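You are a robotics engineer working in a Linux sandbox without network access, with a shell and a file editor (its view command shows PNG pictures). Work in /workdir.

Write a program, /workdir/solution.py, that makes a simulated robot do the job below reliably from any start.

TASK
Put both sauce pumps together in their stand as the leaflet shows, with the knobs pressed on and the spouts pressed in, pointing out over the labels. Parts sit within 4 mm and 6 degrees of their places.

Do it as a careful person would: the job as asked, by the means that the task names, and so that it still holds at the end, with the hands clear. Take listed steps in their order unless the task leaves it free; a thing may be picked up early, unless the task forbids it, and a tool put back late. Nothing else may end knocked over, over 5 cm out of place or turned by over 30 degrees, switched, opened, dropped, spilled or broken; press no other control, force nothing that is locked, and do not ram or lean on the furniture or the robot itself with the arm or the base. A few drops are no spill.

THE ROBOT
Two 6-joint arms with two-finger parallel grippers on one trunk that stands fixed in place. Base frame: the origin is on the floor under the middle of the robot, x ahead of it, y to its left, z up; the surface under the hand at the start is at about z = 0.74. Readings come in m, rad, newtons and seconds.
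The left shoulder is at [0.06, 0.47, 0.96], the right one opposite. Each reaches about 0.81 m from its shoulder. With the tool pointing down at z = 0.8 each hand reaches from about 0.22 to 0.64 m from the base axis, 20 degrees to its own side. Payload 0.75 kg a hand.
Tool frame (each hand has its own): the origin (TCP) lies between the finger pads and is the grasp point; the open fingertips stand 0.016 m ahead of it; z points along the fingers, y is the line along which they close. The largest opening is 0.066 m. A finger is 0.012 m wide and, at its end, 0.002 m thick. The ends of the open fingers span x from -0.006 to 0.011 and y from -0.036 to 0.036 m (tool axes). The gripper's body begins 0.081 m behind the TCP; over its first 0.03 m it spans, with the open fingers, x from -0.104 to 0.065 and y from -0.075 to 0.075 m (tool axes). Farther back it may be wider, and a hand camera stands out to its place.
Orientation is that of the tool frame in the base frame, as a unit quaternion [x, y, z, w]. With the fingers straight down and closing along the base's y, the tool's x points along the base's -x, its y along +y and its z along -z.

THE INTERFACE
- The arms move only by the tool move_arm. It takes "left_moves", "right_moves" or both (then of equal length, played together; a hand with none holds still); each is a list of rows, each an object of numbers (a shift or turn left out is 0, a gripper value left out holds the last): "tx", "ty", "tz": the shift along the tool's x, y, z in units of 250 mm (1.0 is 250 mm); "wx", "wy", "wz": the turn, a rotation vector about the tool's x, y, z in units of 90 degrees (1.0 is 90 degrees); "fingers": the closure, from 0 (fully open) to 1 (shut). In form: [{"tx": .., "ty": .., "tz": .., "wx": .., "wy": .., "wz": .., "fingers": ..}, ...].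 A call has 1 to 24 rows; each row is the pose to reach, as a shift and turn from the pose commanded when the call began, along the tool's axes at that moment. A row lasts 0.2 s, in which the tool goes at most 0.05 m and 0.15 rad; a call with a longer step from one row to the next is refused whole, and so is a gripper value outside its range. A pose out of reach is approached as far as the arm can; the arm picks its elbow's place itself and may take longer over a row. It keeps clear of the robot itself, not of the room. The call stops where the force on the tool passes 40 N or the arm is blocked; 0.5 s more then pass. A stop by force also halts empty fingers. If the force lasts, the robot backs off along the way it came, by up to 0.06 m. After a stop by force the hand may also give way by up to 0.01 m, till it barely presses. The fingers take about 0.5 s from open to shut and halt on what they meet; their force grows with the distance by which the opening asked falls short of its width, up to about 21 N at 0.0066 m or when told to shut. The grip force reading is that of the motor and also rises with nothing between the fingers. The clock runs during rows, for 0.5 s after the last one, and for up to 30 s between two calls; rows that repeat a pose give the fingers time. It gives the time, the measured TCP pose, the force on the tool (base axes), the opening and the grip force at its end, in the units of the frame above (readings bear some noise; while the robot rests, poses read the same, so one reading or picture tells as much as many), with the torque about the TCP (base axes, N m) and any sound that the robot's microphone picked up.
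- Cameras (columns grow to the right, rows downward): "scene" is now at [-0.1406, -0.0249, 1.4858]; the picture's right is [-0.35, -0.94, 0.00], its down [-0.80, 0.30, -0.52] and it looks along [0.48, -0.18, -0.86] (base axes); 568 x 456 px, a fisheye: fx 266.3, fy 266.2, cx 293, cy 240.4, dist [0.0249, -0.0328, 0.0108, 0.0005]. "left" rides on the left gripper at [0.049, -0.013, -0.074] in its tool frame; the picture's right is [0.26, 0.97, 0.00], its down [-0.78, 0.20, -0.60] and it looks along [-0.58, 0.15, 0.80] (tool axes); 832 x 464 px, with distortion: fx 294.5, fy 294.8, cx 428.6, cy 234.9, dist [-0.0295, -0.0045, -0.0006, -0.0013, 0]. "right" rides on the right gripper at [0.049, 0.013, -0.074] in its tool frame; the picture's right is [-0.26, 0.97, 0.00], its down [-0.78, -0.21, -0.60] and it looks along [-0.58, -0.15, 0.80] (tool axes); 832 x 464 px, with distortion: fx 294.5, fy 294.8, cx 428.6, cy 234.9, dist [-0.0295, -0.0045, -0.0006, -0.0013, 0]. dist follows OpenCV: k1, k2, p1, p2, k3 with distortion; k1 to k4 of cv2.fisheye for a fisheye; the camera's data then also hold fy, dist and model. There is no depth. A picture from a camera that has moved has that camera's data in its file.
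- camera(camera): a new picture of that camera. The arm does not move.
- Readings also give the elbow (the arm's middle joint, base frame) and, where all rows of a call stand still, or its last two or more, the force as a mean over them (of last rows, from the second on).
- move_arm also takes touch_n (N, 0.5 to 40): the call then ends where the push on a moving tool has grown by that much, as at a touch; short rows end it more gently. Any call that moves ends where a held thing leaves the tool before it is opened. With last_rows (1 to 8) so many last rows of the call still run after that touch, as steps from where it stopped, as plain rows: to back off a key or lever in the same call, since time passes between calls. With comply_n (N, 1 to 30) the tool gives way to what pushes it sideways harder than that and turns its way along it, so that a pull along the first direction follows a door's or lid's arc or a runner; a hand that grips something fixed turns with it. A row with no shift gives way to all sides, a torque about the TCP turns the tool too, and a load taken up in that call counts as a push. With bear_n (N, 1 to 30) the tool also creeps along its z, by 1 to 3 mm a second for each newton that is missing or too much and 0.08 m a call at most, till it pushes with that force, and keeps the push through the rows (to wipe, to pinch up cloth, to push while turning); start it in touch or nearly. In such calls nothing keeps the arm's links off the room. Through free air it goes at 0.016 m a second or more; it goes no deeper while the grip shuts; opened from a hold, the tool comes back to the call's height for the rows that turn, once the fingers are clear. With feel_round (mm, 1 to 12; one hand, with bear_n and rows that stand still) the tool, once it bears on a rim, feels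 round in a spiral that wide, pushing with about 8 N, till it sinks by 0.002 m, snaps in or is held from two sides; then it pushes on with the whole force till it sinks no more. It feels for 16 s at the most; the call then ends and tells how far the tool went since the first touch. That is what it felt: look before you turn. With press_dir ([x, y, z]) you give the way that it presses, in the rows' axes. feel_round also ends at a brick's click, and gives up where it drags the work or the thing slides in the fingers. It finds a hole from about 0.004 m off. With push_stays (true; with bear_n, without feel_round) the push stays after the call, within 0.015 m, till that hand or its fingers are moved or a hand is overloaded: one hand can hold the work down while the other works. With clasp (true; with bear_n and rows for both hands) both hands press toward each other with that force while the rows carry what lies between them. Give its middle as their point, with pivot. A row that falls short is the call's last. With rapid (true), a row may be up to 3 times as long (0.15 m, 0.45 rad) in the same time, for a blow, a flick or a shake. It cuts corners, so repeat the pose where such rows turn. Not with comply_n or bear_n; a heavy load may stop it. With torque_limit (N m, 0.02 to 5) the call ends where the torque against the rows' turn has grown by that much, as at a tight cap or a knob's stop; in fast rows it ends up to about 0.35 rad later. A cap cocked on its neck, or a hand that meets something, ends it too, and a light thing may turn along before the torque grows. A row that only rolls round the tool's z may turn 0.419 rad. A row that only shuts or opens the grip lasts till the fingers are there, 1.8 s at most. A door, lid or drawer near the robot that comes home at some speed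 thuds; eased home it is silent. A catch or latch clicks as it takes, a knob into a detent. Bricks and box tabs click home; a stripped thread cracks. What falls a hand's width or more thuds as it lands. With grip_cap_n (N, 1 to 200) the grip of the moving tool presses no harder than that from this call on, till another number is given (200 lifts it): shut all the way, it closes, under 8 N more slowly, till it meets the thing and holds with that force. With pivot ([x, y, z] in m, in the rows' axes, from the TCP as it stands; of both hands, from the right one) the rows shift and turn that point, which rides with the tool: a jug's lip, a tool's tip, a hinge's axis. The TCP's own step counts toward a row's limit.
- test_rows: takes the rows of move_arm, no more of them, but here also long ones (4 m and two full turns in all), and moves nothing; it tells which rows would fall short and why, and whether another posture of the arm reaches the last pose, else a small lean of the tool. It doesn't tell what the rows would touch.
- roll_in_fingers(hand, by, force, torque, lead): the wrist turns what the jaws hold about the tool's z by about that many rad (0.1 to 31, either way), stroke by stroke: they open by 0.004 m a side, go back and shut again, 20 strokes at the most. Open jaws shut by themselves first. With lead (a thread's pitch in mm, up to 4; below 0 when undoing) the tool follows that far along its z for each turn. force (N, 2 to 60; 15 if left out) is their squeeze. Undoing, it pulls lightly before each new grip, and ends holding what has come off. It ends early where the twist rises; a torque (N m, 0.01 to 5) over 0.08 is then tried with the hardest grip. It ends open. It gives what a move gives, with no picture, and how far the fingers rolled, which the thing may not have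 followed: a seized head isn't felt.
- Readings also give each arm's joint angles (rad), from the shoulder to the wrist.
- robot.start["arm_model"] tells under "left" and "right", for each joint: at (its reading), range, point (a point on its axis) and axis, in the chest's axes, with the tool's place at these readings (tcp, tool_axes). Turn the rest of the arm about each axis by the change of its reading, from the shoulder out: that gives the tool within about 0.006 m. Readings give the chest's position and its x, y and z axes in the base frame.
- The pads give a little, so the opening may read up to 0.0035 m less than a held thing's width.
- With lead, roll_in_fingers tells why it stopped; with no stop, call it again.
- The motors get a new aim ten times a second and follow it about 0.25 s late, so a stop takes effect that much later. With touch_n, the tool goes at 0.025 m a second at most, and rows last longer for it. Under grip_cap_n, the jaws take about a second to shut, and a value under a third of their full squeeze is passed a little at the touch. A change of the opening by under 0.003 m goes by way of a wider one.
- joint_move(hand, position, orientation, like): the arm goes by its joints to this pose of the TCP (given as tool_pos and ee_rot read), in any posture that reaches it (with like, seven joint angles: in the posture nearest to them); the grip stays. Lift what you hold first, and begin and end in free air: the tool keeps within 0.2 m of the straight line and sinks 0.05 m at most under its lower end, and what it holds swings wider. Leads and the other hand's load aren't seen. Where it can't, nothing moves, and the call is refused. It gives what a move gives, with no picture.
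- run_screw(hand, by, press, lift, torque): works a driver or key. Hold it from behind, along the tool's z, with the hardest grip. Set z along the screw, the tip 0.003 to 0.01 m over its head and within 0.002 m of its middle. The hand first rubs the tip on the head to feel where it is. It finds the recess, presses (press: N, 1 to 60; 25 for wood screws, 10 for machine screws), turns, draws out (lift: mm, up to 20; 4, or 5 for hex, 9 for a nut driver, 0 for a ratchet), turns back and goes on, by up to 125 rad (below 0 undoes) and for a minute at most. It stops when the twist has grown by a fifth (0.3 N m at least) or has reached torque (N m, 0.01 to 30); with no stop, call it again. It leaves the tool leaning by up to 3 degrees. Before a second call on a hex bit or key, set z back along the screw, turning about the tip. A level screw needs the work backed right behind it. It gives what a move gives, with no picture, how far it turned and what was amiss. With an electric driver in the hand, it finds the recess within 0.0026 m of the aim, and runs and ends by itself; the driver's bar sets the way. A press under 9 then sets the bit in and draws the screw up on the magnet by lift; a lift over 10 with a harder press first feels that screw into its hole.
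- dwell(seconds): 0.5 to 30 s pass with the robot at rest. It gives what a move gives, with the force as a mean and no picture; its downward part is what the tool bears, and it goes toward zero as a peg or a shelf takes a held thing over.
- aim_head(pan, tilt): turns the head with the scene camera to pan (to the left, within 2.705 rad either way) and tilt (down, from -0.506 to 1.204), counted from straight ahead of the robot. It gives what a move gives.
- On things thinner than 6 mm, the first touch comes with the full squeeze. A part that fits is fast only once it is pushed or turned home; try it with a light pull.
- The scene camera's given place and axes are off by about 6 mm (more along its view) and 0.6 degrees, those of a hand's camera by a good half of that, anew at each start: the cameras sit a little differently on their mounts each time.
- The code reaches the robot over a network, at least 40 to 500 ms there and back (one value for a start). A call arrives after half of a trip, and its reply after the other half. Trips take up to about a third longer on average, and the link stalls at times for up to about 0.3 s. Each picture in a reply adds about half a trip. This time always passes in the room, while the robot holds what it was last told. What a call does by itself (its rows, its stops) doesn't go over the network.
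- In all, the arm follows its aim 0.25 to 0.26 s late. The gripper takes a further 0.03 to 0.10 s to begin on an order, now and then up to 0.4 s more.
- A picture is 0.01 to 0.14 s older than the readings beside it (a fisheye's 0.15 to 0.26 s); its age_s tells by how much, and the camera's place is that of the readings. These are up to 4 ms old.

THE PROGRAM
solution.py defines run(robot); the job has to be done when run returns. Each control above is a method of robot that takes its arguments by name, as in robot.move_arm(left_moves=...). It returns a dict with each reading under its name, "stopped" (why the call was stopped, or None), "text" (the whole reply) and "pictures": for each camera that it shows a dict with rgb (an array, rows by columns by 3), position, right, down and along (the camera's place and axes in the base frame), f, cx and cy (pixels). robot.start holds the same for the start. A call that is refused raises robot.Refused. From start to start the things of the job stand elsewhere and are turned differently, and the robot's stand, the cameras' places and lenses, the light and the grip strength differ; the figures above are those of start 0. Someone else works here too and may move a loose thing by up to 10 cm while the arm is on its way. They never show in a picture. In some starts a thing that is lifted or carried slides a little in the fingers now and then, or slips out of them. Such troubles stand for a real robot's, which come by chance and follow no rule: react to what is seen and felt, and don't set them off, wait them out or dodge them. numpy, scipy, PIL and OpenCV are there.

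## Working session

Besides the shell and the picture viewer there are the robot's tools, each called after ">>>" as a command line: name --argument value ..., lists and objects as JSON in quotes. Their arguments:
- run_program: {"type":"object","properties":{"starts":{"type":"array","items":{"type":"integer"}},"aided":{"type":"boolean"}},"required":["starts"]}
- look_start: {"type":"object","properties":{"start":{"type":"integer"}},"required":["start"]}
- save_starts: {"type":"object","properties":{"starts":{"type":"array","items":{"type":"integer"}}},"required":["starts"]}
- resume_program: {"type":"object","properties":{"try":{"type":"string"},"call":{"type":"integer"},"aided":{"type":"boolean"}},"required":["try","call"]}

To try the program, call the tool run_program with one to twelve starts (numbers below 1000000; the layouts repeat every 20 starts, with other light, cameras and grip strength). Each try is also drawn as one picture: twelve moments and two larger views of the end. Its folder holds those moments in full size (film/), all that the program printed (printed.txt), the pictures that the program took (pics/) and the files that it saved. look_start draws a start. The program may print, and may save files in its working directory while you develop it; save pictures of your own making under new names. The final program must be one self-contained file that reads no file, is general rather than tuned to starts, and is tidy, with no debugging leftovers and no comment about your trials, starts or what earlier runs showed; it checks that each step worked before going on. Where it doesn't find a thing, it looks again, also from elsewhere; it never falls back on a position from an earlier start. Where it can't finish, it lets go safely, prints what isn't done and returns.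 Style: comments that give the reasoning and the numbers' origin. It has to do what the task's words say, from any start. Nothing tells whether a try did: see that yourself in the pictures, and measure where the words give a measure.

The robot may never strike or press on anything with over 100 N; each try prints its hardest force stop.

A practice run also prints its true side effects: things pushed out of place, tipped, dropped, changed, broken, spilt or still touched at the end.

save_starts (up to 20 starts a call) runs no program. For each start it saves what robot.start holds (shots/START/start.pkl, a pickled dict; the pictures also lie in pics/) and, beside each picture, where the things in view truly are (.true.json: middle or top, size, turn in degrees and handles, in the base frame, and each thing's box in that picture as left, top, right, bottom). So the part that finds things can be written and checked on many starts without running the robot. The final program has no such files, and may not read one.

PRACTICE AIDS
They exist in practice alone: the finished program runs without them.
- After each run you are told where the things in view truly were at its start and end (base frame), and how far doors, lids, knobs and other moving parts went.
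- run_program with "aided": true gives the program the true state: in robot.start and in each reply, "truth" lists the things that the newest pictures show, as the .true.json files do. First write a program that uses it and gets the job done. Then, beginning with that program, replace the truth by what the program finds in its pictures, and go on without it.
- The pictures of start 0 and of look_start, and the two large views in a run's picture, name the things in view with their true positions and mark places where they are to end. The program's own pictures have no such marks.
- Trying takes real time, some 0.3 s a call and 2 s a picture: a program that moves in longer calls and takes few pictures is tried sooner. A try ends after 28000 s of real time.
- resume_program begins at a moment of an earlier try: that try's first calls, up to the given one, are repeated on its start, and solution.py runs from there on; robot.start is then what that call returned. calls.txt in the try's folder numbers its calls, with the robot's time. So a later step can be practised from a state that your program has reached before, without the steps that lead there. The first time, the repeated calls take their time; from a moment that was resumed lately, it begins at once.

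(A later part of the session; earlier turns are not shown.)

```bash
cd /workdir; cat dev/h_work.py | tail -n +331
```

```text
    # The fingers have centred the part between them.
    off = apply(inv(arm.tool.T) @ part.T, UP * part.facts.grip)[1]
    part.local = shifted(part.local, [0, -off, 0])
    arm.held = part
    arm.lift(rise)
    note('lifted, gap', arm.gap)  # dev
    if lay:
        bench.look([arm], part.at, [part], {part.parent: SLIDING})


def let_go(arm, parent):
    """Open the fingers a little and draw them off upward."""
    part, arm.held = arm.held, None
    part.rest_on(parent)
    arm.fingers(part.facts.width + PARTING)
    arm.lift(0.04)


def set_down(bench, arm, above, floor):
    """Take the tool to a pose above the table, then down to the height `floor` or till its load rests."""
    travel(bench, arm, above)
    bench.look([arm], floor_under(bench, arm.tool.at))
    arm.lower(shifted(above, UP * (floor - above[2, 3])), 8 * MM)
    arm.relax()
    let_go(arm, None)


def put_aside(bench, arm):
    """Put the held part on the free strip of table, however it hangs in the fingers."""
    tray = bench.trays[arm.side]
    set_down(bench, arm, pose((tray.at[0] - 0.25, tray.at[1], TABLE + 0.12), tool_axes(0, 0)), TABLE + 0.018)


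def turn_over(bench, part):
    """Put a part down where, and so that, a hand can take it better."""
    plan = plan_standing(bench, part) or plan_laying(bench, part)
    if plan is not None:
        arm, hold, goal = plan
        note('turn over', arm.side, goal[:3, 3], np.degrees([tilt_of(goal), yaw_of(goal), np.pi - tilt_of(part.T @ hold), np.pi - tilt_of(goal @ hold)]))  # dev
        if arm.held is None:
            take(bench, arm, part, hold)
        T = goal @ inv(part.T) @ arm.tool.T
        # The goal is 3.5 mm above the table; aimed 1.5 mm too deep, the part is set down lightly.
        set_down(bench, arm, shifted(T, UP * 0.02), T[2, 3] - 5 * MM)
    elif bench.holder(part):
        put_aside(bench, bench.holder(part))
    else:
        raise Trouble(f"no hand can take the {part.name}")


class Fitting:
    """A held part on its way to its seat, with the other hand's camera watching."""

    def __init__(self, bench, arm, spin):
        self.bench, self.arm, self.part, self.spin = bench, arm, arm.held, spin

    def offset(self, gate):
        """From the gate to the point of the part that has to pass it."""
        return apply(self.part.T, gate.own) - gate.at()

    def tool_at(self, gate, height):
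        """The tool's pose with the part square to its seat and at a height over the gate."""
        axes = self.part.base.T[:3, :3] @ turn(UP * self.spin)
        return pose(gate.at() + axes[:, 2] * height - axes @ gate.own, axes) @ inv(self.part.T) @ self.arm.tool.T

    def look(self, gate):
        bench, part = self.bench, self.part
        bench.look([self.arm, self.arm.partner], gate.at(), [bench.stand, part], {part.parent: SLIDING}, (16, 7, 3))
        if not part.facts.turns:
            self.spin = yaw_of(inv(part.base.T) @ part.T)
        note('  seen', self.offset(gate) * 1000, tw(twist_between(part.base.T @ pose(yaw=self.spin), part.T))[3:], 'pad', apply(inv(part.T) @ self.arm.tool.T, PAD) * 1000)  # dev

    def press(self):
        """Push harder and harder till the part snaps home, as it does at 5 to 18 N."""
        arm = self.arm
        for force in range(7, 27, 3):
            if arm.snapped:
                break
            arm.aim([arm.q + arm.lead_for(-UP * force)] * 3)
            note('  press', force, self.offset(self.part.gates[-1]) * 1000, arm.force())  # dev

    def enter(self, gate):
        """Take the part through a gate, and from the last one on to its seat.

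        Where it lands on the rim, it is drawn back and lined up again."""
        arm, facts, last = self.arm, self.part.facts, gate is self.part.gates[-1]
        depth = gate.rise() - facts.drop if last else 9 * MM
        # Aimed 2 mm too deep, a part is set down with about 2 N.
        deepest = depth + 2 * MM * (last and not facts.drop)
        for _ in range(4):
            arm.lower(self.tool_at(gate, 7 * MM), 0.018)
            self.look(gate)
            arm.lower(self.tool_at(gate, -min(deepest, 7 * MM)), 7 * MM)
            if deepest > 8 * MM and self.offset(gate)[2] < -3 * MM and not arm.snapped:
                arm.lower(self.tool_at(gate, -deepest), 0.012)
            if facts.snaps and self.offset(gate)[2] < -1.5 * MM:
                self.press()
            arm.relax()
            if arm.snapped:
                return
            self.look(gate)
            off = self.offset(gate) + UP * depth
            slack = 1 * MM if facts.snaps else 2.5 * MM if last else 5 * MM
            if norm(off[:2]) < 3 * MM and abs(off[2]) < slack:
                return
        raise Trouble(f"the {self.part.name} does not enter the {gate.thing.name}")

    def carry_out(self):
        bench, arm, part, first = self.bench, self.arm, self.part, self.part.gates[0]
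        travel(bench, arm, self.tool_at(first, 0.025))
        self.look(first)
        arm.snapped = False
        try:
            for gate in part.gates:
                self.enter(gate)
        except Trouble:
            # Once it has snapped in, lifting the part would pull the pump apart.
            if not arm.snapped or arm.held is None:
                raise
        note('  above seat', (part.at - apply(part.base.T, part.seat[:3, 3])) * 1000)  # dev
        part.snapped = arm.snapped
        part.T = part.base.T @ part.seat
        let_go(arm, part.base)


def misplaced(part):
    """Whether a part is off its seat by more than the task's 4 mm and 6 degrees, less a margin."""
    off = twist_between(part.seat, part.local)
    askew = part.facts.turns > 0 and abs(off[5]) > 3.5 * DEG
    # A snap shows better than a picture that a part is home.
    return askew or not part.snapped and (norm(off[:3]) > 3 * MM or norm(off[3:5]) > 5 * DEG)


def swivel(bench, part):
    """Turn a part straight that has snapped in askew."""
    plan = plan_move(bench, part, [(0, part.base.T @ part.seat)], 0.02)
    if plan is None:
        raise Trouble(f"no hand can turn the {part.name}")
    arm, hold, _ = plan
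    grasp(bench, arm, part, hold)
    turned = part.T @ pose(yaw=-twist_between(part.seat, part.local)[5])
    note('swivel', arm.side, tw(twist_between(part.seat, part.local)))  # dev
    try:
        arm.move(turned @ inv(part.T) @ arm.tool.T, free=False)
    finally:
        part.local = part.seat
        arm.fingers(part.facts.width + PARTING)
    arm.lift(0.04)


def look_over(bench, parts):
    """Measure from both sides where some parts of one pump are."""
    middle = well(bench, parts[0])
    doubts = {part: spread(1.5, 2, 2, 2 if part.facts.turns else 0.01) for part in parts}
    bench.look(watch_both(bench, middle), middle, [bench.stand, *parts], doubts | {bench.stand: LEVEL})
    for part in parts:
        part.doubt = doubts[part]
        if part.kind == "spout":  # its stem matches however it is turned
            trials = [part.T @ pose(yaw=yaw) for yaw in np.arange(0, 360, 6) * DEG]
            bench.hunt(bench.views, part, trials, np.zeros((1, 3)), spread(1.5, 2, 2, 8))
        note('  placed', part.name, tw(twist_between(part.seat, part.local)))  # dev


def inspect(bench, part):
    """See that a part sits in its place: from the side, or down the barrel if it is hidden in it."""
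    if not part.facts.drop:
        look_over(bench, [part])
    elif not in_barrel(bench, part):
        raise Missing(part)
    if misplaced(part):
        raise Trouble(f"the {part.name} does not sit right")


def assemble(bench, part):
    """Bring a part from where it is to its place."""
    note('=====', part.name)  # dev
    if part.snapped and misplaced(part):
        swivel(bench, part)
    elif part.parent is not part.base or misplaced(part):
        plan = plan_fitting(bench, part)
        if plan is None:
            turn_over(bench, part)
            raise Missing(part)
        arm, hold, goal = plan
        note('plan', arm.side, 'lean', np.degrees(np.arccos(-hold[2, 2])).round(), arm.inverse(part.T @ hold), arm.inverse(goal @ hold))  # dev
        rises = np.linspace(0, part.gates[0].rise() + 0.05 - part.facts.drop, 4)
        watch(bench, [arm.partner], well(bench, part),
              other_poses=[arm.tool.T] + [shifted(goal @ hold, UP * rise) for rise in rises])
        if arm.held is None:
            take(bench, arm, part, hold)
        Fitting(bench, arm, yaw_of(inv(part.base.T) @ goal)).carry_out()
    inspect(bench, part)
    truth_now(bench)  # dev
    part.done = True
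    save(bench)  # dev


# ---------------------------------------------------------------------------
# The job.
# ---------------------------------------------------------------------------

def get_bearings(bench):
    """Survey the bench; if something does not show, look from elsewhere."""
    for aside in (0, 0.04, -0.04):
        try:
            return bench.survey(aside)
        except (Trouble, bench.robot.Refused) as trouble:
            note('TROUBLE survey', trouble)  # dev
            last = trouble
    raise last


def check_pumps(bench):
    """Look at both pumps once more, with every part that shows free to be out of its place."""
    for side in COLOURS:
        parts = [bench.parts[kind, side] for kind in ("jar", "lid", "spout", "knob")]
        look_over(bench, parts)
        for part in parts:
            part.done = not misplaced(part)
            if part.snapped and not part.done:
                assemble(bench, part)


def stand_down(bench):
    """Put down what a hand still holds, and take both hands away."""
    for arm in bench.arms.values():
        try:
            withdraw(bench, arm)
            if arm.held is not None:
                put_aside(bench, arm)
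            travel(bench, arm, parking(arm))
        except (Trouble, bench.robot.Refused) as trouble:
            print(f"The {arm.side} hand is not parked: {trouble}.")


def attempt(bench, step, *arguments):
    """A step that the job can go on without."""
    try:
        persist(bench, step, *arguments)
    except Trouble as trouble:
        print(f"Going on, though {trouble}.")
        recover(bench)


def run(robot):
    bench = Bench(robot)
    try:
        if not restore(bench): get_bearings(bench); bench.home = bench.stand.T; attempt(bench, pull_stand)  # dev
        home = bench.home; save(bench)  # dev
        #final get_bearings(bench)
        #final home = bench.stand.T
        #final attempt(bench, pull_stand)
        for part in bench.parts.values():
            if part.done: continue  # dev
            persist(bench, assemble, part)
        attempt(bench, push_stand, home)
        persist(bench, check_pumps)
    except (Trouble, robot.Refused) as trouble:
        print(f"Stopped: {trouble}.")
    stand_down(bench)
    left = [part.name for part in bench.parts.values() if not part.done]
    print("Not in place: " + ", ".join(left) + "." if left else "Both pumps are together.")
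```

```bash
cd /workdir; cat dev/a_head.py dev/c_parts.py
```

```text
import copy

import cv2
import numpy as np
from scipy.linalg import block_diag
from scipy.spatial import cKDTree
from scipy.spatial.transform import Rotation

MM = 0.001
DEG = np.pi / 180
UP = np.array([0.0, 0.0, 1.0])


# ---------------------------------------------------------------------------
# Poses: 4 x 4 matrices. A twist is a shift and a rotation vector, both along
# the axes of the outer frame, the turn being about the pose's own origin.
# ---------------------------------------------------------------------------

def turn(vector):
    return cv2.Rodrigues(np.asarray(vector, float))[0]


def pose(position=(0, 0, 0), axes=None, yaw=0.0):
    T = np.eye(4)
    T[:3, :3] = turn(UP * yaw) if axes is None else axes
    T[:3, 3] = position
    return T


def inv(T):
    return pose(-T[:3, :3].T @ T[:3, 3], T[:3, :3].T)


def apply(T, points):
    return np.asarray(points) @ T[:3, :3].T + T[:3, 3]


def nudged(T, twist):
    return pose(T[:3, 3] + twist[:3], turn(twist[3:]) @ T[:3, :3])


def shifted(T, shift):
    return pose(T[:3, 3] + shift, T[:3, :3])


def twist_between(A, B):
    return np.r_[B[:3, 3] - A[:3, 3], Rotation.from_matrix(B[:3, :3] @ A[:3, :3].T).as_rotvec()]


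def spread(xy, z, tilt, yaw):
    """Standard deviations of a pose along its own axes, from millimetres and degrees."""
    return np.array([xy * MM, xy * MM, z * MM, tilt * DEG, tilt * DEG, yaw * DEG])


def yaw_of(T):
    return np.arctan2(T[1, 0], T[0, 0])


def tilt_of(T):
    return np.arccos(np.clip(T[2, 2], -1, 1))


def wrap(angle):
    return (angle + np.pi) % (2 * np.pi) - np.pi


def unit(v):
    return v / np.maximum(np.linalg.norm(v, axis=-1, keepdims=True), 1e-15)


def norm(v):
    return float(np.linalg.norm(v))

# Sizes in mm, measured from close pictures of the parts. Each part's frame has
# its origin in the middle of its foot and z up; x runs away from the labels.

def tray_mesh(outward):
    """The tray with its nests; the origin is on its floor."""
    rim = slab([(0, 0, 0, -4), (164, 134, 11, -4), (165, 135, 11.5, 8.3), (164, 134, 10.5, 9.8),
                (163, 133, 9.5, 8.3), (162, 132, 8.5, 0), (0, 0, 0, 0)], 5 * outward, n=6)
    ring = lathe([(15.7, -1), (15.7, 10), (12.7, 10), (12.7, 0)])
    tee = lathe([(7.5, -1), (7.5, 12), (0, 12)], n=20)
    socket = lathe([(8.5, -1), (8.5, 11), (0, 11)], 21.5, 20)
    post = lathe([(3.5, -1), (3.5, 39.5), (0, 39.5)], -3.5, 12)
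    nests = [("piston", ring), ("ball", tee), ("spout", socket), ("spout", post)]
    return Mesh((BLUE, rim), *[(BLUE, rings + KINDS[kind].nest * [1, outward, 1]) for kind, rings in nests],
                grain=4 * MM)


def stand_mesh():
    walls = [block((-62, -46, -100, 100, 0), (-62, -46, -100, 100, 46.8), (-62, -61.7, -100, 100, 49.9)),
             block((46, 62, -100, 100, 0), (46, 62, -100, 100, 46.8), (61.7, 62, -100, 100, 49.9)),
             block((-46, 46, -21, 21, 0), (-46, 46, -21, 21, 45.8), (-46, 46, -18.2, 18.2, 50)),
             block((-46, 46, 79, 100, 0), (-46, 46, 79, 100, 45.8), (-46, 46, 81.8, 100, 50)),
             block((-46, 46, -100, -79, 0), (-46, 46, -100, -79, 45.8), (-46, 46, -100, -81.8, 50)),
             block((-46, 46, -80, 80, 0), (-46, 46, -80, 80, 8))]
    labels = [(colour, block((-62.2, -61, y, y + 80, 15), (-62.2, -61, y, y + 80, 41)))
              for colour, y in ((RED, 10), (YELLOW, -90))]
    return Mesh(*[(STEEL, wall) for wall in walls], *labels, crease=20 * DEG, grain=3 * MM)


def jar_mesh(colour):
    wall = slab([(0, 0, 0, 0), (45, 28, 3.3, 0), (45, 28, 3.3, 94.2), (44.2, 27.2, 2.5, 95),
                 (42.6, 25.6, 1, 95), (42.6, 25.6, 1, 3), (0, 0, 0, 3)])
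    seat = lathe([(21.9, 3), (21.9, 24), (21.1, 24), (16.6, 19.5), (16.6, 4), (0, 4)])
    return Mesh((colour, wall), (colour, seat))


def barrel_mesh(_):
    return Mesh((STEEL, lathe([(0, 0), (15.2, 0), (16, 0.8), (16, 87.6), (14.5, 88), (12.5, 86.4), (12.5, 4), (0, 4)])))


def ball_mesh(_):
    return Mesh((WHITE, lathe([(8 * np.sin(a), 8 - 8 * np.cos(a)) for a in np.linspace(0, np.pi, 13)], n=24)))


def spring_mesh(_):
    t = np.linspace(0, 1, 113)
    coil = np.c_[10.3 * np.cos(14 * np.pi * t), 10.3 * np.sin(14 * np.pi * t), 1 + 34 * t]
    return Mesh((STEEL, pipe(coil, 0.95, UP, 6)), crease=np.pi)


def piston_mesh(colour):
    return Mesh((colour, lathe([(0, 0), (12, 0), (12, 18), (5.9, 18), (5.9, 71.5), (3.9, 72),
                                (3.9, 79.7), (2.6, 81), (0, 81)])))


def lid_mesh(_):
    plate = block((-46.2, 46.2, -29.4, 29.4, 7), (-46.2, 46.2, -29.4, 29.4, 10.7))
    # Four wedges underneath lead the lid into the jar from up to 3 mm off.
    wedges = [block((-36.2, 36.2, 22.1, 22.5, 0), (-36.2, 36.2, 22.1, 25, 7)),
              block((38.8, 39.2, -19.2, 19.2, 0), (38.8, 42, -19.2, 19.2, 7))]
    wedges += [np.array(wedge) * [-1, -1, 1] for wedge in wedges]
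    guide = lathe([(12, 9), (12, 24.7), (6.9, 24.7), (6.9, 10.7)])
    socket = lathe([(8.9, 9), (8.9, 22.9), (6.2, 22.9), (4.6, 21.2), (4.6, 13), (0, 13)], -31.2)
    return Mesh(*[(STEEL, rings) for rings in (plate, *wedges, guide, socket)])


def spout_mesh(_):
    bend = [(-7 + 7 * np.cos(a), 0, 34.8 + 7 * np.sin(a)) for a in np.linspace(0, np.pi / 2, 5)]
    nozzle = [(-35.8, 0, 41.8), (-38.2, 0, 41.4), (-40.2, 0, 40.2), (-41.7, 0, 38.3), (-46.2, 0, 30.2)]
    stem = lathe([(0, 0), (3.5, 0), (4.5, 1), (4.5, 9), (7.3, 9), (7.3, 25.5), (5.8, 27), (0, 27)], n=24)
    return Mesh((STEEL, stem), (STEEL, pipe([(0, 0, 26)] + bend + nozzle, 4.5, (0, 1, 0), 16)))


def knob_mesh(colour):
    return Mesh((colour, lathe([(0, 0), (8.9, 0), (8.9, 12.8), (16, 12.8), (16, 21.8), (13, 25), (0, 25)])))


class Kind:
    """What there is to know about one kind of part; lengths are given in mm, angles in degrees.

    nest: its place in a tray, y counting outward.
    grip: the height of the pads on it, and its width there.
    base, seat: the kind of thing that it goes into, and where.
    slack: the spread of its pose in that seat, from the gaps round it.
    gates: the narrow places on the way there, each as the kind of thing that it meets,
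        the height on that thing and the height on itself.
    drop: how far it has to fall, as the fingers do not fit into the barrel.
    snaps: whether it is pressed home.
    turns: how many turns look alike; 0 if it is round.
    stands: whether it stays upright on a flat surface.
    lies: the other ways in which its shape lets it rest there, as rotation vectors."""

    def __init__(self, mesh, nest, grip, base, seat, slack, gates,
                 drop=0, snaps=False, turns=0, stands=True, lies=()):
        self.mesh, self.base, self.snaps, self.turns, self.stands = mesh, base, snaps, turns, stands
        self.nest, self.seat, self.slack = np.array(nest, float), np.array(seat) * MM, spread(*slack)
        self.grip, self.width, self.drop = np.array([*grip, drop]) * MM
        self.gates = [(kind, there * MM, own * MM) for kind, there, own in gates]
        self.lies = [turn(np.array(vector) * DEG) for vector in lies]


# In the leaflet's order.
KINDS = {
    "jar": Kind(jar_mesh, nest=(85, 75, 0), grip=(82, 56), base="stand", seat=(0, 50, 8),
                slack=(0.7, 0.2, 0.2, 0.7), gates=[("stand", 50, 0)], turns=2),
    "barrel": Kind(barrel_mesh, nest=(110, 0, 0), grip=(78, 31.5), base="jar", seat=(0, 0, 4),
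                   slack=(0.5, 0.2, 0.8, 0.01), gates=[("jar", 95, 0), ("jar", 24, 0)], lies=[(0, 90, 0)]),
    "ball": Kind(ball_mesh, nest=(-110, -75, 10), grip=(10.5, 16), base="barrel", seat=(0, 0, 4),
                 slack=(0.5, 0.2, 0.01, 0.01), gates=[("barrel", 88, 0)], drop=83),
    "spring": Kind(spring_mesh, nest=(-35, -75, 0), grip=(29, 22), base="barrel", seat=(0, 0, 22),
                   slack=(0.7, 0.2, 0.5, 0.01), gates=[("barrel", 88, 0)], drop=52, lies=[(0, 90, 0)]),
    "piston": Kind(piston_mesh, nest=(100, -75, 0), grip=(63, 12), base="barrel", seat=(0, 0, 58),
                   slack=(0.5, 1, 3, 0.01), gates=[("barrel", 88, 0)], lies=[(0, 96.5, 0)]),
    "lid": Kind(lid_mesh, nest=(-60, 75, 0), grip=(22, 24), base="jar", seat=(0, 0, 88),
                slack=(0.6, 0.4, 0.3, 0.7), gates=[("piston", 81, 0), ("jar", 95, 0)], turns=1),
    "spout": Kind(spout_mesh, nest=(25.5, -7, 2), grip=(21, 14.6), base="lid", seat=(-31.2, 0, 13.3),
                  slack=(0.3, 0.5, 1, 4), gates=[("lid", 22.9, 0)], snaps=True, turns=1,
                  stands=False, lies=[(94, 0, 0), (-94, 0, 0)]),
    "knob": Kind(knob_mesh, nest=(-100, -7, 0), grip=(21, 32), base="piston", seat=(0, 0, 72),
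                 slack=(0.3, 0.5, 1, 0.01), gates=[("piston", 81, 0)], snaps=True,
                 lies=[(0, 61, 0), (0, 90, 0), (0, 180, 0)]),
}


def finger_meshes(sign):
    """The tip of a finger, and the rest of it, with y counted from its pad."""
    def part(*levels):
        return block(*[(x0, x1, *sorted((sign * y0, sign * y1)), z) for x0, x1, y0, y1, z in levels])
    waist = (-16.4, 18.7, 4.1, 19.5, -30)
    return (Mesh((BLACK, part(waist, (-1.1, 9, 0.1, 1.1, 15.8))[1:]), crease=np.pi),
            Mesh((BLACK, part((-28, 28, 4, 42, -81), (-27, 29, 4, 38, -50), waist)), grain=6 * MM))


def body_mesh():
    """The gripper's housing, its camera and the bracket opposite, in the tool's frame."""
    boxes = [(-32, 32, -75, 75, -130, -81), (-40, 40, -35, 35, -210, -130),
             (32, 66, -28, 28, -105, -78), (-125, -32, -28, 28, -150, -96)]
    return Mesh(*[(BLACK, block((*box[:4], box[4]), (*box[:4], box[5]))) for box in boxes], grain=10 * MM)
```

```bash
cd /workdir; cat dev/d_vis.py
```

```text
# ---------------------------------------------------------------------------
# Vision: the edges that the shapes would show are matched to those of the
# pictures, and the poses of cameras and things are fitted to the matches.
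# ---------------------------------------------------------------------------

class Thing:
    """Something with a pose T; with a parent, `local` is its pose in the parent's frame."""

    def __init__(self, name, mesh=None, local=None, parent=None):
        self.name, self.mesh, self.parent, self.lost = name, mesh, parent, False
        self.local = np.eye(4) if local is None else local

    @property
    def T(self):
        return self.local if self.parent is None else self.parent.T @ self.local

    @T.setter
    def T(self, T):
        self.local = T if self.parent is None else inv(self.parent.T) @ T

    @property
    def at(self):
        return self.T[:3, 3]

    @property
    def root(self):
        return self if self.parent is None else self.parent.root

    def rest_on(self, parent):
        T = self.T
        self.parent = parent
        self.T = T

    def rides_on(self, other):
        return self is other or (self.parent is not None and self.parent.rides_on(other))


class View:
    """A picture, with the thing that stands for its camera."""

    def __init__(self, picture, camera):
        self.camera, self.hand = camera, []
        self.focus = np.array([picture["f"], picture.get("fy", picture["f"])])
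        self.centre = np.array([picture["cx"], picture["cy"]])
        self.dist = np.array(picture["dist"], float)
        self.fisheye = picture["model"] == "fisheye"
        self.rgb = picture["rgb"]
        self.size = np.array(self.rgb.shape[1::-1])
        image = cv2.GaussianBlur(self.rgb.astype(np.float32), (0, 0), 0.7)
        # Most of the room is grey, so the median colour tells the camera's cast.
        cast = np.median(image[::4, ::4] / (image[::4, ::4].mean(2, keepdims=True) + 1), axis=(0, 1))
        image /= np.clip(cast / cast.mean(), 0.9, 1.1)
        self.image = image
        r, g, b = image.transpose(2, 0, 1)
        level = image.max(2) + 15
        # How blue, red, yellow and black each pixel is: about 1 on such things and 0 on grey.
        tints = [(b - r) / level / 0.5, (r - np.maximum(g, b)) / level / 0.55 - 2 * np.maximum(g - b, 0) / level,
                 (np.minimum(g, r) - b) / level / 0.5, 2 - 2 * level / np.percentile(level[::4, ::4], 70)]
        self.tints = np.clip(np.dstack(tints), 0, 1)

    def pixels(self, p):
        """Pixels of points given in the camera's frame."""
        xy = p[..., :2] / np.maximum(p[..., 2:], 1e-4)
        r2 = (xy ** 2).sum(-1, keepdims=True)
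        k = self.dist
        if self.fisheye:
            r = np.sqrt(r2) + 1e-9
            t = np.arctan(r)
            xy = xy * t * (1 + t ** 2 * (k[0] + t ** 2 * (k[1] + t ** 2 * (k[2] + t ** 2 * k[3])))) / r
        else:
            r2 = np.minimum(r2, 4.0)  # the polynomial folds back far outside the picture
            mixed = 2 * (xy * k[[3, 2]]).sum(-1, keepdims=True)
            xy = xy * (1 + r2 * (k[0] + r2 * (k[1] + r2 * k[4])) + mixed) + r2 * k[[3, 2]]
        return xy * self.focus + self.centre

    def project(self, points):
        return self.pixels(apply(inv(self.camera.T), points))

    def inside(self, uv, margin=3):
        return ((uv > margin) & (uv < self.size - 1 - margin)).all(-1)


def sample(image, uv):
    uv = uv.astype(np.float32)
    return cv2.remap(image, uv[..., 0], uv[..., 1], cv2.INTER_LINEAR, borderMode=cv2.BORDER_REPLICATE)


def cast(view, things, rays):
    """Distance, colour, normal and thing number of what unit rays from the camera meet first."""
    depth, colour = np.full(len(rays), 9.0), np.full(len(rays), GREY)
    normal, owner = np.zeros((len(rays), 3)), np.full(len(rays), -1)
    for number, thing in enumerate(things):
        mesh, T = thing.mesh, inv(thing.T) @ view.camera.T
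        eye, d = T[:3, 3], rays @ T[:3, :3].T
        to_middle = mesh.middle - eye
        along = np.maximum(d @ to_middle, 0)
        near = np.flatnonzero(to_middle @ to_middle - along ** 2 < mesh.radius ** 2)
        offset = ((mesh.quads[:, 0] - eye) * mesh.normals).sum(1)
        front = np.flatnonzero(offset < -1e-9)
        if not len(near) or not len(front):
            continue
        q = mesh.quads[front] - eye
        fences = np.cross(q, np.roll(q, -1, axis=1)).astype(np.float32)
        within = np.ones((len(near), len(front)), bool)
        for k in range(4):
            within &= d[near].astype(np.float32) @ fences[:, k].T <= 1e-11
        ray, face = np.nonzero(within)
        ray, face = near[ray], front[face]
        reach = offset[face] / np.minimum((d[ray] * mesh.normals[face]).sum(1), -1e-9)
        order = np.argsort(-reach)
        order = order[reach[order] < depth[ray[order]]]
        ray, face = ray[order], face[order]
        depth[ray], colour[ray], owner[ray] = reach[order], mesh.colours[face], number
        normal[ray] = mesh.normals[face] @ T[:3, :3]
    return depth, colour, normal, owner


class Edges:
    """Points on the edges that a thing would show in a view, and the colours on either side."""

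    def __init__(self, view, thing, things, spacing=3.0, most=500):
        self.view, self.thing = view, thing
        mesh, T = thing.mesh, inv(view.camera.T) @ thing.T
        facing = (mesh.sides * (inv(T)[:3, 3] - mesh.ends[:, :1])).sum(2) > 0
        outline = facing[:, 0] != facing[:, 1]
        shown = np.flatnonzero(outline | (mesh.crease & facing.all(1)))
        ends = apply(T, mesh.ends[shown])
        length = np.linalg.norm(unit(ends[:, 0]) - unit(ends[:, 1]), axis=1) * view.focus[0]
        total = np.cumsum(length)
        marks = np.arange(0.0, total[-1], max(spacing, total[-1] / most / 2))
        k = np.searchsorted(total, marks)
        share = (1 - (total[k] - marks) / length[k])[:, None]
        p = ends[k, 0] * (1 - share) + ends[k, 1] * share
        keep = (p[:, 2] > 0.4 * np.linalg.norm(p, axis=1)) & view.inside(view.pixels(p))
        p, k, share = p[keep], k[keep], share[keep]
        ray = unit(p)
        across = unit(np.cross(ray, ends[k, 1] - ends[k, 0])) / view.focus[0]
        offsets = (0, -0.4, 0.4, -2.0, 2.0)
        hits = cast(view, things, unit(np.concatenate([ray + o * across for o in offsets])))
        depth, colour, normal, owner = (h.reshape(len(offsets), len(p), *h.shape[1:]) for h in hits)
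        distance = np.linalg.norm(p, axis=1)
        # An edge counts if nothing hides it, no finger is beside it, and its two sides differ.
        differ = ((colour[3] != colour[4]) | ((normal[1] * normal[2]).sum(1) < 0.9)
                  | (np.abs(depth[1] - depth[2]) > 4 * MM))
        keep = ((depth[0] > distance - 0.8 * MM) & differ & (colour[1] == colour[3]) & (colour[2] == colour[4])
                & (owner[1:3] == things.index(thing)).any(0))
        if mesh.colours[0] != BLACK:
            keep &= (colour != BLACK).all(0)
        self.edge, self.share = shown[k[keep]], share[keep]
        self.points = apply(inv(T), p[keep])
        self.uv = view.pixels(p[keep])
        self.normal = unit(view.pixels(ray[keep] + across[keep]) - self.uv)
        self.colours = colour[3:, keep]
        # Expected change of the tints across the edge.
        self.change = np.eye(7)[self.colours[1]][:, 1:5] - np.eye(7)[self.colours[0]][:, 1:5]
        self.weight = np.where(self.colours[0] != self.colours[1], 1.0, 0.35)

    def match(self, reach, count=5):
        """Find the likeliest edges of the picture within `reach` pixels along each normal."""
        steps = np.arange(-reach - 2.5, reach + 3, 0.5)
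        uv = self.uv[:, None] + steps[:, None] * self.normal[:, None]
        along = self.normal[:, None, ::-1] * [1.2, -1.2]
        lines = [sample(self.view.image, uv + k * along) for k in (-1, 0, 1)]
        line = sum(lines) / 3
        slope = np.linalg.norm(line[:, 6:-4] - line[:, 4:-6], axis=2)
        slant = np.linalg.norm(lines[2] - lines[0], axis=2)[:, 5:-5] / 2.4
        contrast = np.maximum(slope - 1.5 * slant - 1.0, 0) / (line[:, 5:-5].max(2) + 30)
        tints = sample(self.view.tints, uv)
        change = tints[:, 10:] - tints[:, :-10]
        tinted = self.change.any(1)[:, None]
        agreed = (change * self.change[:, None]).sum(2) / np.maximum(np.abs(self.change).sum(1), 1)[:, None]
        plain = np.clip(1.2 - 1.5 * np.abs(change[..., :3]).max(2), 0.1, 1)
        # Steel mirrors the blue of the tray that it stands on.
        mirrored = (np.sort(self.colours, axis=0).T == [BLUE, STEEL]).all(1)[:, None]
        fitting = np.where(tinted, np.clip(agreed * 2.2, 0.6 * mirrored, 1), plain)
        score = (contrast / (contrast + 0.04) * fitting * self.view.inside(uv[:, 5:-5], 1))[:, 1:-1]
        before, peak, after = slope[:, :-2], slope[:, 1:-1], slope[:, 2:]
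        score *= (peak > before) & (peak >= after)
        offset = steps[6:-6] + 0.25 * (after - before) / np.maximum(2 * peak - before - after, 1e-6)
        best = np.argsort(-score, axis=1)[:, :count]
        self.offsets, self.scores = np.take_along_axis(offset, best, 1), np.take_along_axis(score, best, 1)

    def moved(self, points=None):
        """How far the points now lie along their normals from where they were sampled."""
        points = apply(self.thing.T, self.points) if points is None else points
        return ((self.view.project(points) - self.uv) * self.normal).sum(-1)

    def pull(self, blur):
        """Offset to the matched edge and its weight, shared softly among the candidates."""
        gaps = self.offsets - self.moved()[:, None]
        shares = self.scores * np.exp(-0.5 * (gaps / blur) ** 2)
        total = shares.sum(1)
        return (shares * gaps).sum(1) / (total + 1e-9), self.weight * total / (total + 0.25)

    def slopes(self):
        """Points in the base frame, and how their offsets change as they shift."""
        points = apply(self.thing.T, self.points)
        now = self.moved(points)
        return points, np.stack([self.moved(points + 1e-5 * e) - now for e in np.eye(3)], 1) / 1e-5

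    def support(self):
        """Weight of the points that lie on an edge of the picture, and of all points."""
        gaps = self.offsets - self.moved()[:, None]
        found = (np.minimum(self.scores / 0.35, 1) * np.exp(-0.5 * (gaps / 0.9) ** 4)).max(1)
        return np.array([found @ self.weight, self.weight.sum()])


def find_edges(views, targets, things, reach, **options):
    found = [Edges(view, thing, things + view.hand, **options) for view in views for thing in targets]
    found = [edges for edges in found if len(edges.points)]
    for edges in found:
        edges.match(reach)
    return found


def fit(views, targets, things, free, reaches=(8, 3), expected=None):
    """Fit the poses in `free` (thing: spread) so that the targets' edges meet the pictures'.

    Each pose is held toward its expected one (by default the one it has) by its spread.
    Returns the matches and the standard deviations that are left."""
    expected = {thing: thing.local for thing in free} | (expected or {})
    stiffness = block_diag(*[t.T[:3, :3] / part ** 2 @ t.T[:3, :3].T
                             for t, both in free.items() for part in (both[:3], both[3:])])
    for reach in reaches:
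        found = find_edges(views, targets, things, reach, spacing=3.0 if reach < 5 else 5.0)
        for blur in np.geomspace(reach * 0.6, max(0.7, reach * 0.18), 7):
            H = stiffness.copy()
            g = stiffness @ np.concatenate([
                twist_between(t.T, expected[t] if t.parent is None else t.parent.T @ expected[t]) for t in free])
            for edges in found:
                gap, weight = edges.pull(blur)
                points, slopes = edges.slopes()
                J = np.concatenate([(edges.thing.rides_on(t) - edges.view.camera.rides_on(t))
                                    * np.c_[slopes, np.cross(points - t.at, slopes)] for t in free], axis=1)
                # Neighbouring points err together, so each counts as less sure than its blur.
                weighted = J.T * weight / (2 * blur) ** 2
                H += weighted @ J
                g += weighted @ gap
            step = np.linalg.solve(H, g).reshape(-1, 6)
            for thing, twist in sorted(zip(free, step), key=lambda pair: -sum(map(pair[0].rides_on, free))):
                thing.T = nudged(thing.T, twist)
    return found, dict(zip(free, np.sqrt(np.diag(np.linalg.inv(H))).reshape(-1, 6)))


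def support(found, *things):
    """Share of the things' expected edges that the pictures show, and their weight."""
    seen, total = sum((e.support() for e in found if not things or e.thing in things), np.zeros(2))
    return seen / max(total, 1e-9), total


def search(view, targets, things, mover, poses, width=3.0):
    """Scores of many poses of `mover` (a thing or the camera), which must differ little in turn.

    Edges between colours score by the change of tint across them, others by their contrast."""
    found = [Edges(view, thing, things, spacing=4.0, most=100) for thing in targets]
    points = np.concatenate([apply(e.thing.T, e.points) for e in found])
    if len(points) < 8:
        return np.zeros(len(poses))
    normal, change, weight = (np.concatenate([getattr(e, name) for e in found]) for name in ("normal", "change", "weight"))
    change = change / np.maximum(np.abs(change).sum(1, keepdims=True), 1)
    tinted = change.any(1)
    tints = cv2.GaussianBlur(view.tints, (0, 0), width / 2)
    shades = cv2.GaussianBlur(np.log(view.image.mean(2) + 25), (0, 0), width / 3)
    moves = np.asarray(poses) @ inv(mover.T)
    if view.camera.rides_on(mover):
        moves = np.linalg.inv(moves)
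    scores = []
    for some in np.array_split(inv(view.camera.T) @ moves, len(moves) // 2000 + 1):
        uv = view.pixels(points @ some[:, :3, :3].transpose(0, 2, 1) + some[:, None, :3, 3])
        agreed = ((sample(tints, uv + width * normal) - sample(tints, uv - width * normal)) * change).sum(2)
        across, along = (np.abs(sample(shades, uv + step) - sample(shades, uv - step))
                         for step in (normal * width / 2, normal[:, ::-1] * [width / 2, -width / 2]))
        contrast = (across - along) / (across + along + 0.1)
        scores.append((np.where(tinted, agreed, contrast) * view.inside(uv, 0)) @ weight / weight.sum())
    return np.concatenate(scores)


def all_shifted(T, shifts):
    poses = np.tile(T, (len(shifts), 1, 1))
    poses[:, :3, 3] += shifts
    return poses


def grid(*ranges):
    """All combinations of values within each (half width, step) of zero."""
    axes = [np.arange(-(half // step), half // step + 1) * step for half, step in ranges]
    return np.stack(np.meshgrid(*axes, indexing="ij"), -1).reshape(-1, len(axes))
```

```bash
cd /workdir; cat /tmp/ed.py; cat dev/hook.py; grep -n "gate\|\.own\|free=" dev/g_plan.py; cat dev/b_mesh.py | sed -n 1,70p | grep -n "^def \|^class " 
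```

```text
def sub(f, a, b, n=1):
    f='/workdir/dev/'+f
    s=open(f).read(); assert s.count(a)>=1, (f,a); open(f,'w').write(s.replace(a,b) if n==0 else s.replace(a,b,n))
def between(f, a, b, new):
    f='/workdir/dev/'+f
    s=open(f).read(); i=s.index(a); j=len(s) if b is None else s.index(b,i); open(f,'w').write(s[:i]+new+s[j:])

import pickle, time, os, traceback
np.set_printoptions(precision=2, suppress=True, linewidth=220)
LOG = []
CALLS = [0]
TRUTH = []
NOW = [0.0]
T0 = time.time()
class Logged:
    def __init__(s, robot): s._r = robot; s.start = robot.start; s.Refused = robot.Refused
    def __getattr__(s, name):
        if name.startswith('_'): raise AttributeError(name)
        f = getattr(s._r, name)
        def call(**k):
            r = f(**k); CALLS[0] += 1
            NOW[0] = r.get('t', NOW[0])
            LOG.append((CALLS[0], name, k, {a: b for a, b in r.items() if a != 'pictures'}))
            if 'truth' in r: TRUTH[:] = [r['truth']]
            for line in r.get('text', '').splitlines():
                if any(w in line for w in ('sound', 'click', 'thud', 'stopped', 'short', 'left the', 'heard')): note('!!!', line)
            return r
        return call
    def __getstate__(s): return {}
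def note(*a):
    with open('notes.txt', 'a') as f: print(f'[{CALLS[0]} t={NOW[0]:.0f} r={time.time()-T0:.0f}]', *a, file=f)
def tw(v): return np.r_[np.asarray(v[:3]) / MM, np.asarray(v[3:]) / DEG]
def show(tag, views, found):
    for i, v in enumerate(views):
        cv2.imwrite(f'o{CALLS[0]:04d}_{tag}_{i}.jpg'.replace(' ', '_'), overlay(v, found, 1.5), [cv2.IMWRITE_JPEG_QUALITY, 85])
def hooked(f, robot):
    try: f(Logged(robot))
    except Exception: note(traceback.format_exc()); print(traceback.format_exc()[-300:])
    finally: pickle.dump(LOG, open('log.pkl', 'wb'))

def save(bench):
    st = dict(home=bench.home, calls=CALLS[0], start=bench.robot.start, things={t.name: (t.parent and t.parent.name, t.local, {k: v for k, v in vars(t).items() if k in ('done', 'seat', 'doubt', 'lost', 'snapped')}) for t in bench.fixtures()},
              arms={s: {k: v for k, v in vars(a).items() if k in ('offsets', 'rest', 'sightings', 'command', 'bias', 'samples', 'opening', 'reply')} | {'cam': a.camera.local} for s, a in bench.arms.items()})
    for a in st['arms'].values(): a['reply'] = {k: v for k, v in a['reply'].items() if k != 'pictures'}
    pickle.dump(st, open(f'state{CALLS[0]:04d}.pkl', 'wb')); note('saved state')
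STATE = [None]
def restore(bench):
    st = STATE[0]
    if st is None: return False
    bench.home = st['home']
    names = {t.name: t for t in bench.fixtures()}
    for n, (p, local, more) in st['things'].items():
        names[n].parent = names.get(p); names[n].local = local; vars(names[n]).update(more)
    for s, d in st['arms'].items():
        a = bench.arms[s]; a.camera.local = d.pop('cam'); vars(a).update(d); a.read(a.reply)
    return True
def hooked(f, robot):
    r = Logged(robot)
    if os.path.exists('/workdir/dev/resume.txt') and (robot.start.get('t', 1) > 0.5):
        STATE[0] = pickle.load(open(open('/workdir/dev/resume.txt').read().strip(), 'rb'))
        r.start = STATE[0]['start']; CALLS[0] = STATE[0]['calls']
    try: f(r)
    except Exception: note(traceback.format_exc()); print(traceback.format_exc()[-300:])
    finally: pickle.dump(LOG, open('log.pkl', 'wb')); note('cpu', round(time.process_time()))

def true_places(bench):
    if not TRUTH: return ''
    st = [t for t in TRUTH[0] if t['name'] == 'pump stand']
    if not st: return TRUTH[0]
    T = inv(pose(np.array(st[0]['centre']) - UP * 0.025, yaw=(st[0]['yaw'] + 90) * DEG))
    return '; '.join(f"{t['name'].replace('pump ', '')} {np.round(apply(T, t['centre']) * 1000).astype(int)} t{t['tilt']} z{round((t['foot_top_z'][0] - .74) * 1000)}-{round((t['foot_top_z'][1] - .74) * 1000)}" for t in TRUTH[0] if 'centre' in t and t is not st[0] and norm(apply(T, t['centre'])[:2]) < 0.11)

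def truth_now(bench):
    note('  truth', true_places(bench))
    if TRUTH: note('  all', '; '.join(f"{t['name'].replace('pump ', '')} {np.round(np.array(t['centre']) * 1000).astype(int)} t{t.get('tilt')}" for t in TRUTH[0] if 'centre' in t and (t.get('tilt') or 0) > 2))
177:    return plan_move(bench, part, goals, part.gates[0].rise() + 0.03 - facts.drop)
8:class Mesh:
42:def lathe(profile, x=0.0, n=28):
48:def slab(profile, y=0.0, n=4):
55:def block(*levels):
61:def pipe(path, radius, square_to, n):
```

```bash
cd /workdir; cat dev/g_plan.py
```

```text
# ---------------------------------------------------------------------------
# Planning: grasps and ways that are within reach and clear of everything.
# ---------------------------------------------------------------------------

PAD = np.array([4, 0, 9]) * MM  # the middle of the patch near the fingertips that grips
CORNERS = np.array([[-1, 0, 16], [9, 0, 16]]) * MM  # of the fingertips
PARTING = 8 * MM  # how much wider than a part the fingers open to let it go


def grasp_pose(point, azimuth, lean):
    axes = tool_axes(azimuth, lean)
    return pose(point - axes @ PAD, axes)


def backed(T, distance):
    """A pose on the line of approach, which runs between the fingers' line and the vertical."""
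    return shifted(T, unit(UP - T[:3, 2]) * distance)


def span(A, B):
    """About how far the farthest part of a hand goes between two poses."""
    return norm(twist_between(A, B) * [1, 1, 1, 0.15, 0.15, 0.15])


def resting(part, point, attitudes, step):
    """A part's poses with its middle over a point that it rests on, in each attitude every `step` degrees."""
    poses = []
    for axes in attitudes:
        low = (part.mesh.corners @ axes[2]).min()
        for yaw in np.arange(0, 360, step) * DEG:
            turned = turn(UP * yaw) @ axes
            poses.append(pose([*(point - turned @ part.mesh.middle)[:2], point[2] - low], turned))
    return poses


def outline(arm, T, opening, load=None):
    """Points on a hand at the pose T and on what it carries, and the margin that each needs."""
    # The coarse parts of the hand get a margin for their points' spacing and their rough shapes.
    pieces = [(apply(T, arm.tool.mesh.cloud), 9 * MM)]
    for tip, stub, sign in zip(arm.tips, arm.stubs, (1, -1)):
        finger = T @ pose((0, sign * opening / 2, 0))
        pieces += [(apply(finger, tip.mesh.cloud), 0), (apply(finger, stub.mesh.cloud), 3 * MM)]
    if load is not None:
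        pieces.append((apply(T @ inv(arm.tool.T) @ load.T, load.mesh.cloud[::len(load.mesh.cloud) // 700 + 1]), 1 * MM))
    return np.concatenate([p for p, _ in pieces]), np.concatenate([np.full(len(p), m) for p, m in pieces])


class Room:
    """All that one hand has to keep clear of, as points.

    The other hand counts where it is, or else at the poses given for it."""

    def __init__(self, bench, arm, other_poses=None):
        self.arm, other = arm, arm.partner
        points = [apply(t.T, t.mesh.cloud) for t in bench.fixtures() if not t.rides_on(arm.tool)]
        points += [outline(other, T, other.gap)[0] for T in ([other.tool.T] if other_poses is None else other_poses)]
        self.tree = cKDTree(np.concatenate(points), balanced_tree=False, compact_nodes=False)
        # The leaflet, 0.43 m wide, stands in the middle, just behind the trays.
        x, y, _ = np.transpose([tray.at for tray in bench.trays.values()])
        self.back, self.middle = x.max() + 0.19, y.mean()

    def clearance(self, T, opening, load=None, most=0.016):
        """Least distance from the hand at T, and from what it carries, up to `most`."""
        points, margins = outline(self.arm, T, opening, load)
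        gaps = np.minimum(self.tree.query(points, distance_upper_bound=most + 9 * MM)[0], points[:, 2] - TABLE)
        gaps = np.minimum(gaps, np.where(np.abs(points[:, 1] - self.middle) < 0.25, self.back - points[:, 0], 1))
        return min((gaps - margins).min(), most)

    def route(self, goal, margin):
        """The lowest way to the goal, up, across and down, that keeps a margin but for its ends."""
        arm, start = self.arm, self.arm.tool.T
        ends = [(T[:3, 3], self.clearance(T, arm.gap, arm.held) - 1.5 * MM) for T in (start, goal)]
        if ends[1][1] < 0:
            return None

        def clear(T):
            need = min(margin, *[gap + 0.1 * norm(T[:3, 3] - at) for at, gap in ends])
            return arm.ease(T) > -0.15 and self.clearance(T, arm.gap, arm.held) > need

        def raised(T, height, outward):
            return arm.within_reach(shifted(T, [0, outward * arm.outward, height - T[2, 3]]))

        top = max(start[2, 3], goal[2, 3])
        heights = np.arange(top, max(top, 1.0) + 0.08, 0.025)
        # To get round the other hand, the way may bend toward the arm's own side.
        for vias in [[]] + [[raised(T, height, outward) for T in (start, goal)]
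                            for outward in (0, 0.05) for height in heights]:
            poses = [arm.between(A, B, share) for A, B in zip([start, *vias], [*vias, goal])
                     for share in np.linspace(0, 1, int(span(A, B) / 0.012) + 2)]
            if all(map(clear, poses[2::4] + poses[::4] + poses[1::2])):  # a few all along the way first
                return [*vias, goal]
        return None


def best_of(options, enough):
    """The cheapest of (cost, clearance, choice) options; room short of `enough` adds to the cost.

    `clearance` is a function, called only for options that can still win."""
    least, best = np.inf, None
    for cost, clearance, choice in sorted(options, key=lambda option: option[0]):
        if cost >= least:
            break
        room = clearance()
        total = cost + 1.5 * max(0, 1 - room / enough) ** 2
        if room > 2 * MM and total < least:
            least, best = total, choice
    return least, best


def strain(arm, poses):
    """Cost of nearing the arm's limits at any of the poses; infinite beyond them."""
    ease = min(map(arm.ease, poses))
    return np.inf if ease < 0 else max(0, 0.3 - ease)


def holds(part):
    """The tool's poses in a part's frame with the fingers closing level on it, from above."""
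    grip = UP * part.facts.grip
    # A jar is taken by its flat sides, all else from any side.
    azimuths = np.arange(-180, 180, 180 if part.kind == "jar" else 15) * DEG
    if part.upright():
        return [grasp_pose(grip, azimuth, lean) for azimuth in azimuths for lean in np.arange(0, 51, 5) * DEG]
    picks = [part.T @ grasp_pose(grip, azimuth, lean) for azimuth in azimuths for lean in np.arange(-180, 180, 7.5) * DEG]
    picks = [T for T in picks if abs(T[2, 1]) < np.sin(8 * DEG) and tilt_of(T) > 120 * DEG]
    # On a part that lies, the corners of the fingertips stay 1.5 mm above what it lies on.
    floor = apply(part.T, part.mesh.corners)[:, 2].min() + 1.5 * MM
    return [inv(part.T) @ shifted(T, UP * max(0, floor - apply(T, CORNERS)[:, 2].min())) for T in picks]


def remembered(function):
    """Many plans lead to the same pose of the tool, which is then worked out only once."""
    known = {}

    def recall(T, value):
        key = (T.round(5) + 0.0).tobytes(), value
        if key not in known:
            known[key] = function(T, value)
        return known[key]
    return recall


def awkwardness(arm, T, rise):
    """Cost of coming down to a pose. Upright and unrolled, the hand's camera has the best view."""
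    lean = np.pi - tilt_of(T)
    if lean > 70 * DEG:  # the forearm would come down among the parts
        return np.inf
    return 2 * strain(arm, [T, shifted(T, UP * rise)]) + 0.5 * lean + 0.15 * abs(arm.inverse(T)[5])


def plan_move(bench, part, goals, rise):
    """The arm, its tool's pose in the part's frame, and the best of the (cost, pose) goals; or None.

    The part has to come down to its goal from `rise` above it."""
    holder, options = bench.holder(part), []
    opening = min(OPEN, part.facts.width + PARTING)
    # The fingertips may come close to the table beside a part that lies.
    spared = UP * 3.5 * MM * (not part.upright())
    for arm in [holder] if holder else bench.arms.values():
        room = Room(bench, arm, other_poses=[])
        gap = remembered(lambda T, wide, room=room: min(room.clearance(shifted(T, UP * h), wide) for h in (0, 0.02)))
        cost = remembered(lambda T, height, arm=arm: awkwardness(arm, T, height))
        for hold in [inv(part.T) @ arm.tool.T] if holder else holds(part):
            first = 0 if holder else cost(part.T @ hold, 0.05)
            picks = [] if holder else [(shifted(part.T @ hold, spared), min(OPEN, opening + 6 * MM))]
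            for extra, goal in goals if first < np.inf else []:
                ends = picks + [(goal @ hold, opening)]
                options.append((first + extra + cost(goal @ hold, rise),
                                lambda ends=ends, gap=gap: min(gap(*end) for end in ends), (arm, hold, goal)))
    return best_of(options, 5 * MM)[1]


def plan_fitting(bench, part):
    """Plan the way to where a part is let go in its seat; it may be turned as far as it looks alike."""
    facts = part.facts
    spins = np.arange(0, 360, 360 / (facts.turns or 24)) * DEG
    goals = [(0, part.base.T @ part.seat @ pose(UP * facts.drop, yaw=spin)) for spin in spins]
    return plan_move(bench, part, goals, part.gates[0].rise() + 0.03 - facts.drop)


def spare_poses(bench, part, attitudes):
    """Poses just above the middle of the free strip of table, which lies 0.28 m in front of the trays' middles."""
    left, right = (tray.at for tray in bench.trays.values())
    return [T for y in np.linspace(left[1], right[1], 5)
            for T in resting(part, np.array([max(left[0], right[0]) - 0.28, y, TABLE + 3.5 * MM]), attitudes, 15)]


def plan_standing(bench, part):
    """Plan to stand a part upright on the free strip."""
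    if part.facts.stands:
        return plan_move(bench, part, [(0, T) for T in spare_poses(bench, part, [np.eye(3)])], 0.04)
    return None


def plan_laying(bench, part):
    """Plan to lay a part on the free strip in such a way that a hand can then bring it upright."""
    goals = [(tilt_of(T), T) for T in spare_poses(bench, part, part.facts.lies)]
    twin = copy.copy(part)
    twin.parent, part.lost = None, True
    plans = []
    while len(plans) < 60 and (plan := plan_move(bench, part, goals, 0.04)):
        plans.append(plan)
        twin.local = plan[2]
        if plan_fitting(bench, twin) or plan_standing(bench, twin):
            break
        goals = [goal for goal in goals if goal[1] is not plan[2]]
    part.lost = False
    return plans[-1] if plans else None


def plan_pull(bench):
    """The arm and the tool's pose in the stand's frame for a pinch of the wall between the wells.

    The fingers may close up to 30 degrees askew; they then turn the stand square to themselves."""
    options = []
    for arm in bench.idle():
        room = Room(bench, arm, other_poses=[])
        for x, skew, lean in grid((0.02, 0.02), (30 * DEG, 9.99 * DEG), (30 * DEG, 4.99 * DEG)) + [0, 0, 30 * DEG]:
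            hold = grasp_pose(np.array([x, 0, 38 * MM]), skew, lean)
            T = bench.stand.T @ hold
            options.append((lean + 3 * abs(skew) + 5 * abs(x) + 2 * strain(arm, [T, shifted(T, UP * 0.04)]),
                            lambda T=T, room=room: room.clearance(T, OPEN), (arm, hold)))
    choice = best_of(options, 7 * MM)[1]
    if choice is None:
        raise Trouble("no hand can take hold of the stand")
    return choice


def plan_watch(bench, arm, point, slope, distance, other_poses=None):
    """The cost and the pose of a hand whose camera sees a point from a slope, clear of the other hand."""
    room, options = Room(bench, arm, other_poses), []
    toward = np.arctan2(*(point - arm.shoulder)[1::-1])
    for aside, lean, farther in grid((180 * DEG, 11.99 * DEG), (5 * DEG, 4.99 * DEG), (0.06, 0.0149)):
        # The point lies best between the fingers, 22 degrees off their line.
        axes = tool_axes(toward + aside, 68 * DEG - slope + lean)
        camera = point + turn(UP * (toward + aside)) @ [-np.cos(slope), 0, np.sin(slope)] * (distance + farther)
        T = pose(camera - axes @ arm.camera.local[:3, 3], axes)
        options.append((5 * farther + 0.2 * abs(aside) + span(arm.tool.T, T) + strain(arm, [T]),
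                        lambda T=T: room.clearance(T, OPEN, most=0.04) - 0.015, T))
    return best_of(options, 0.025)
```

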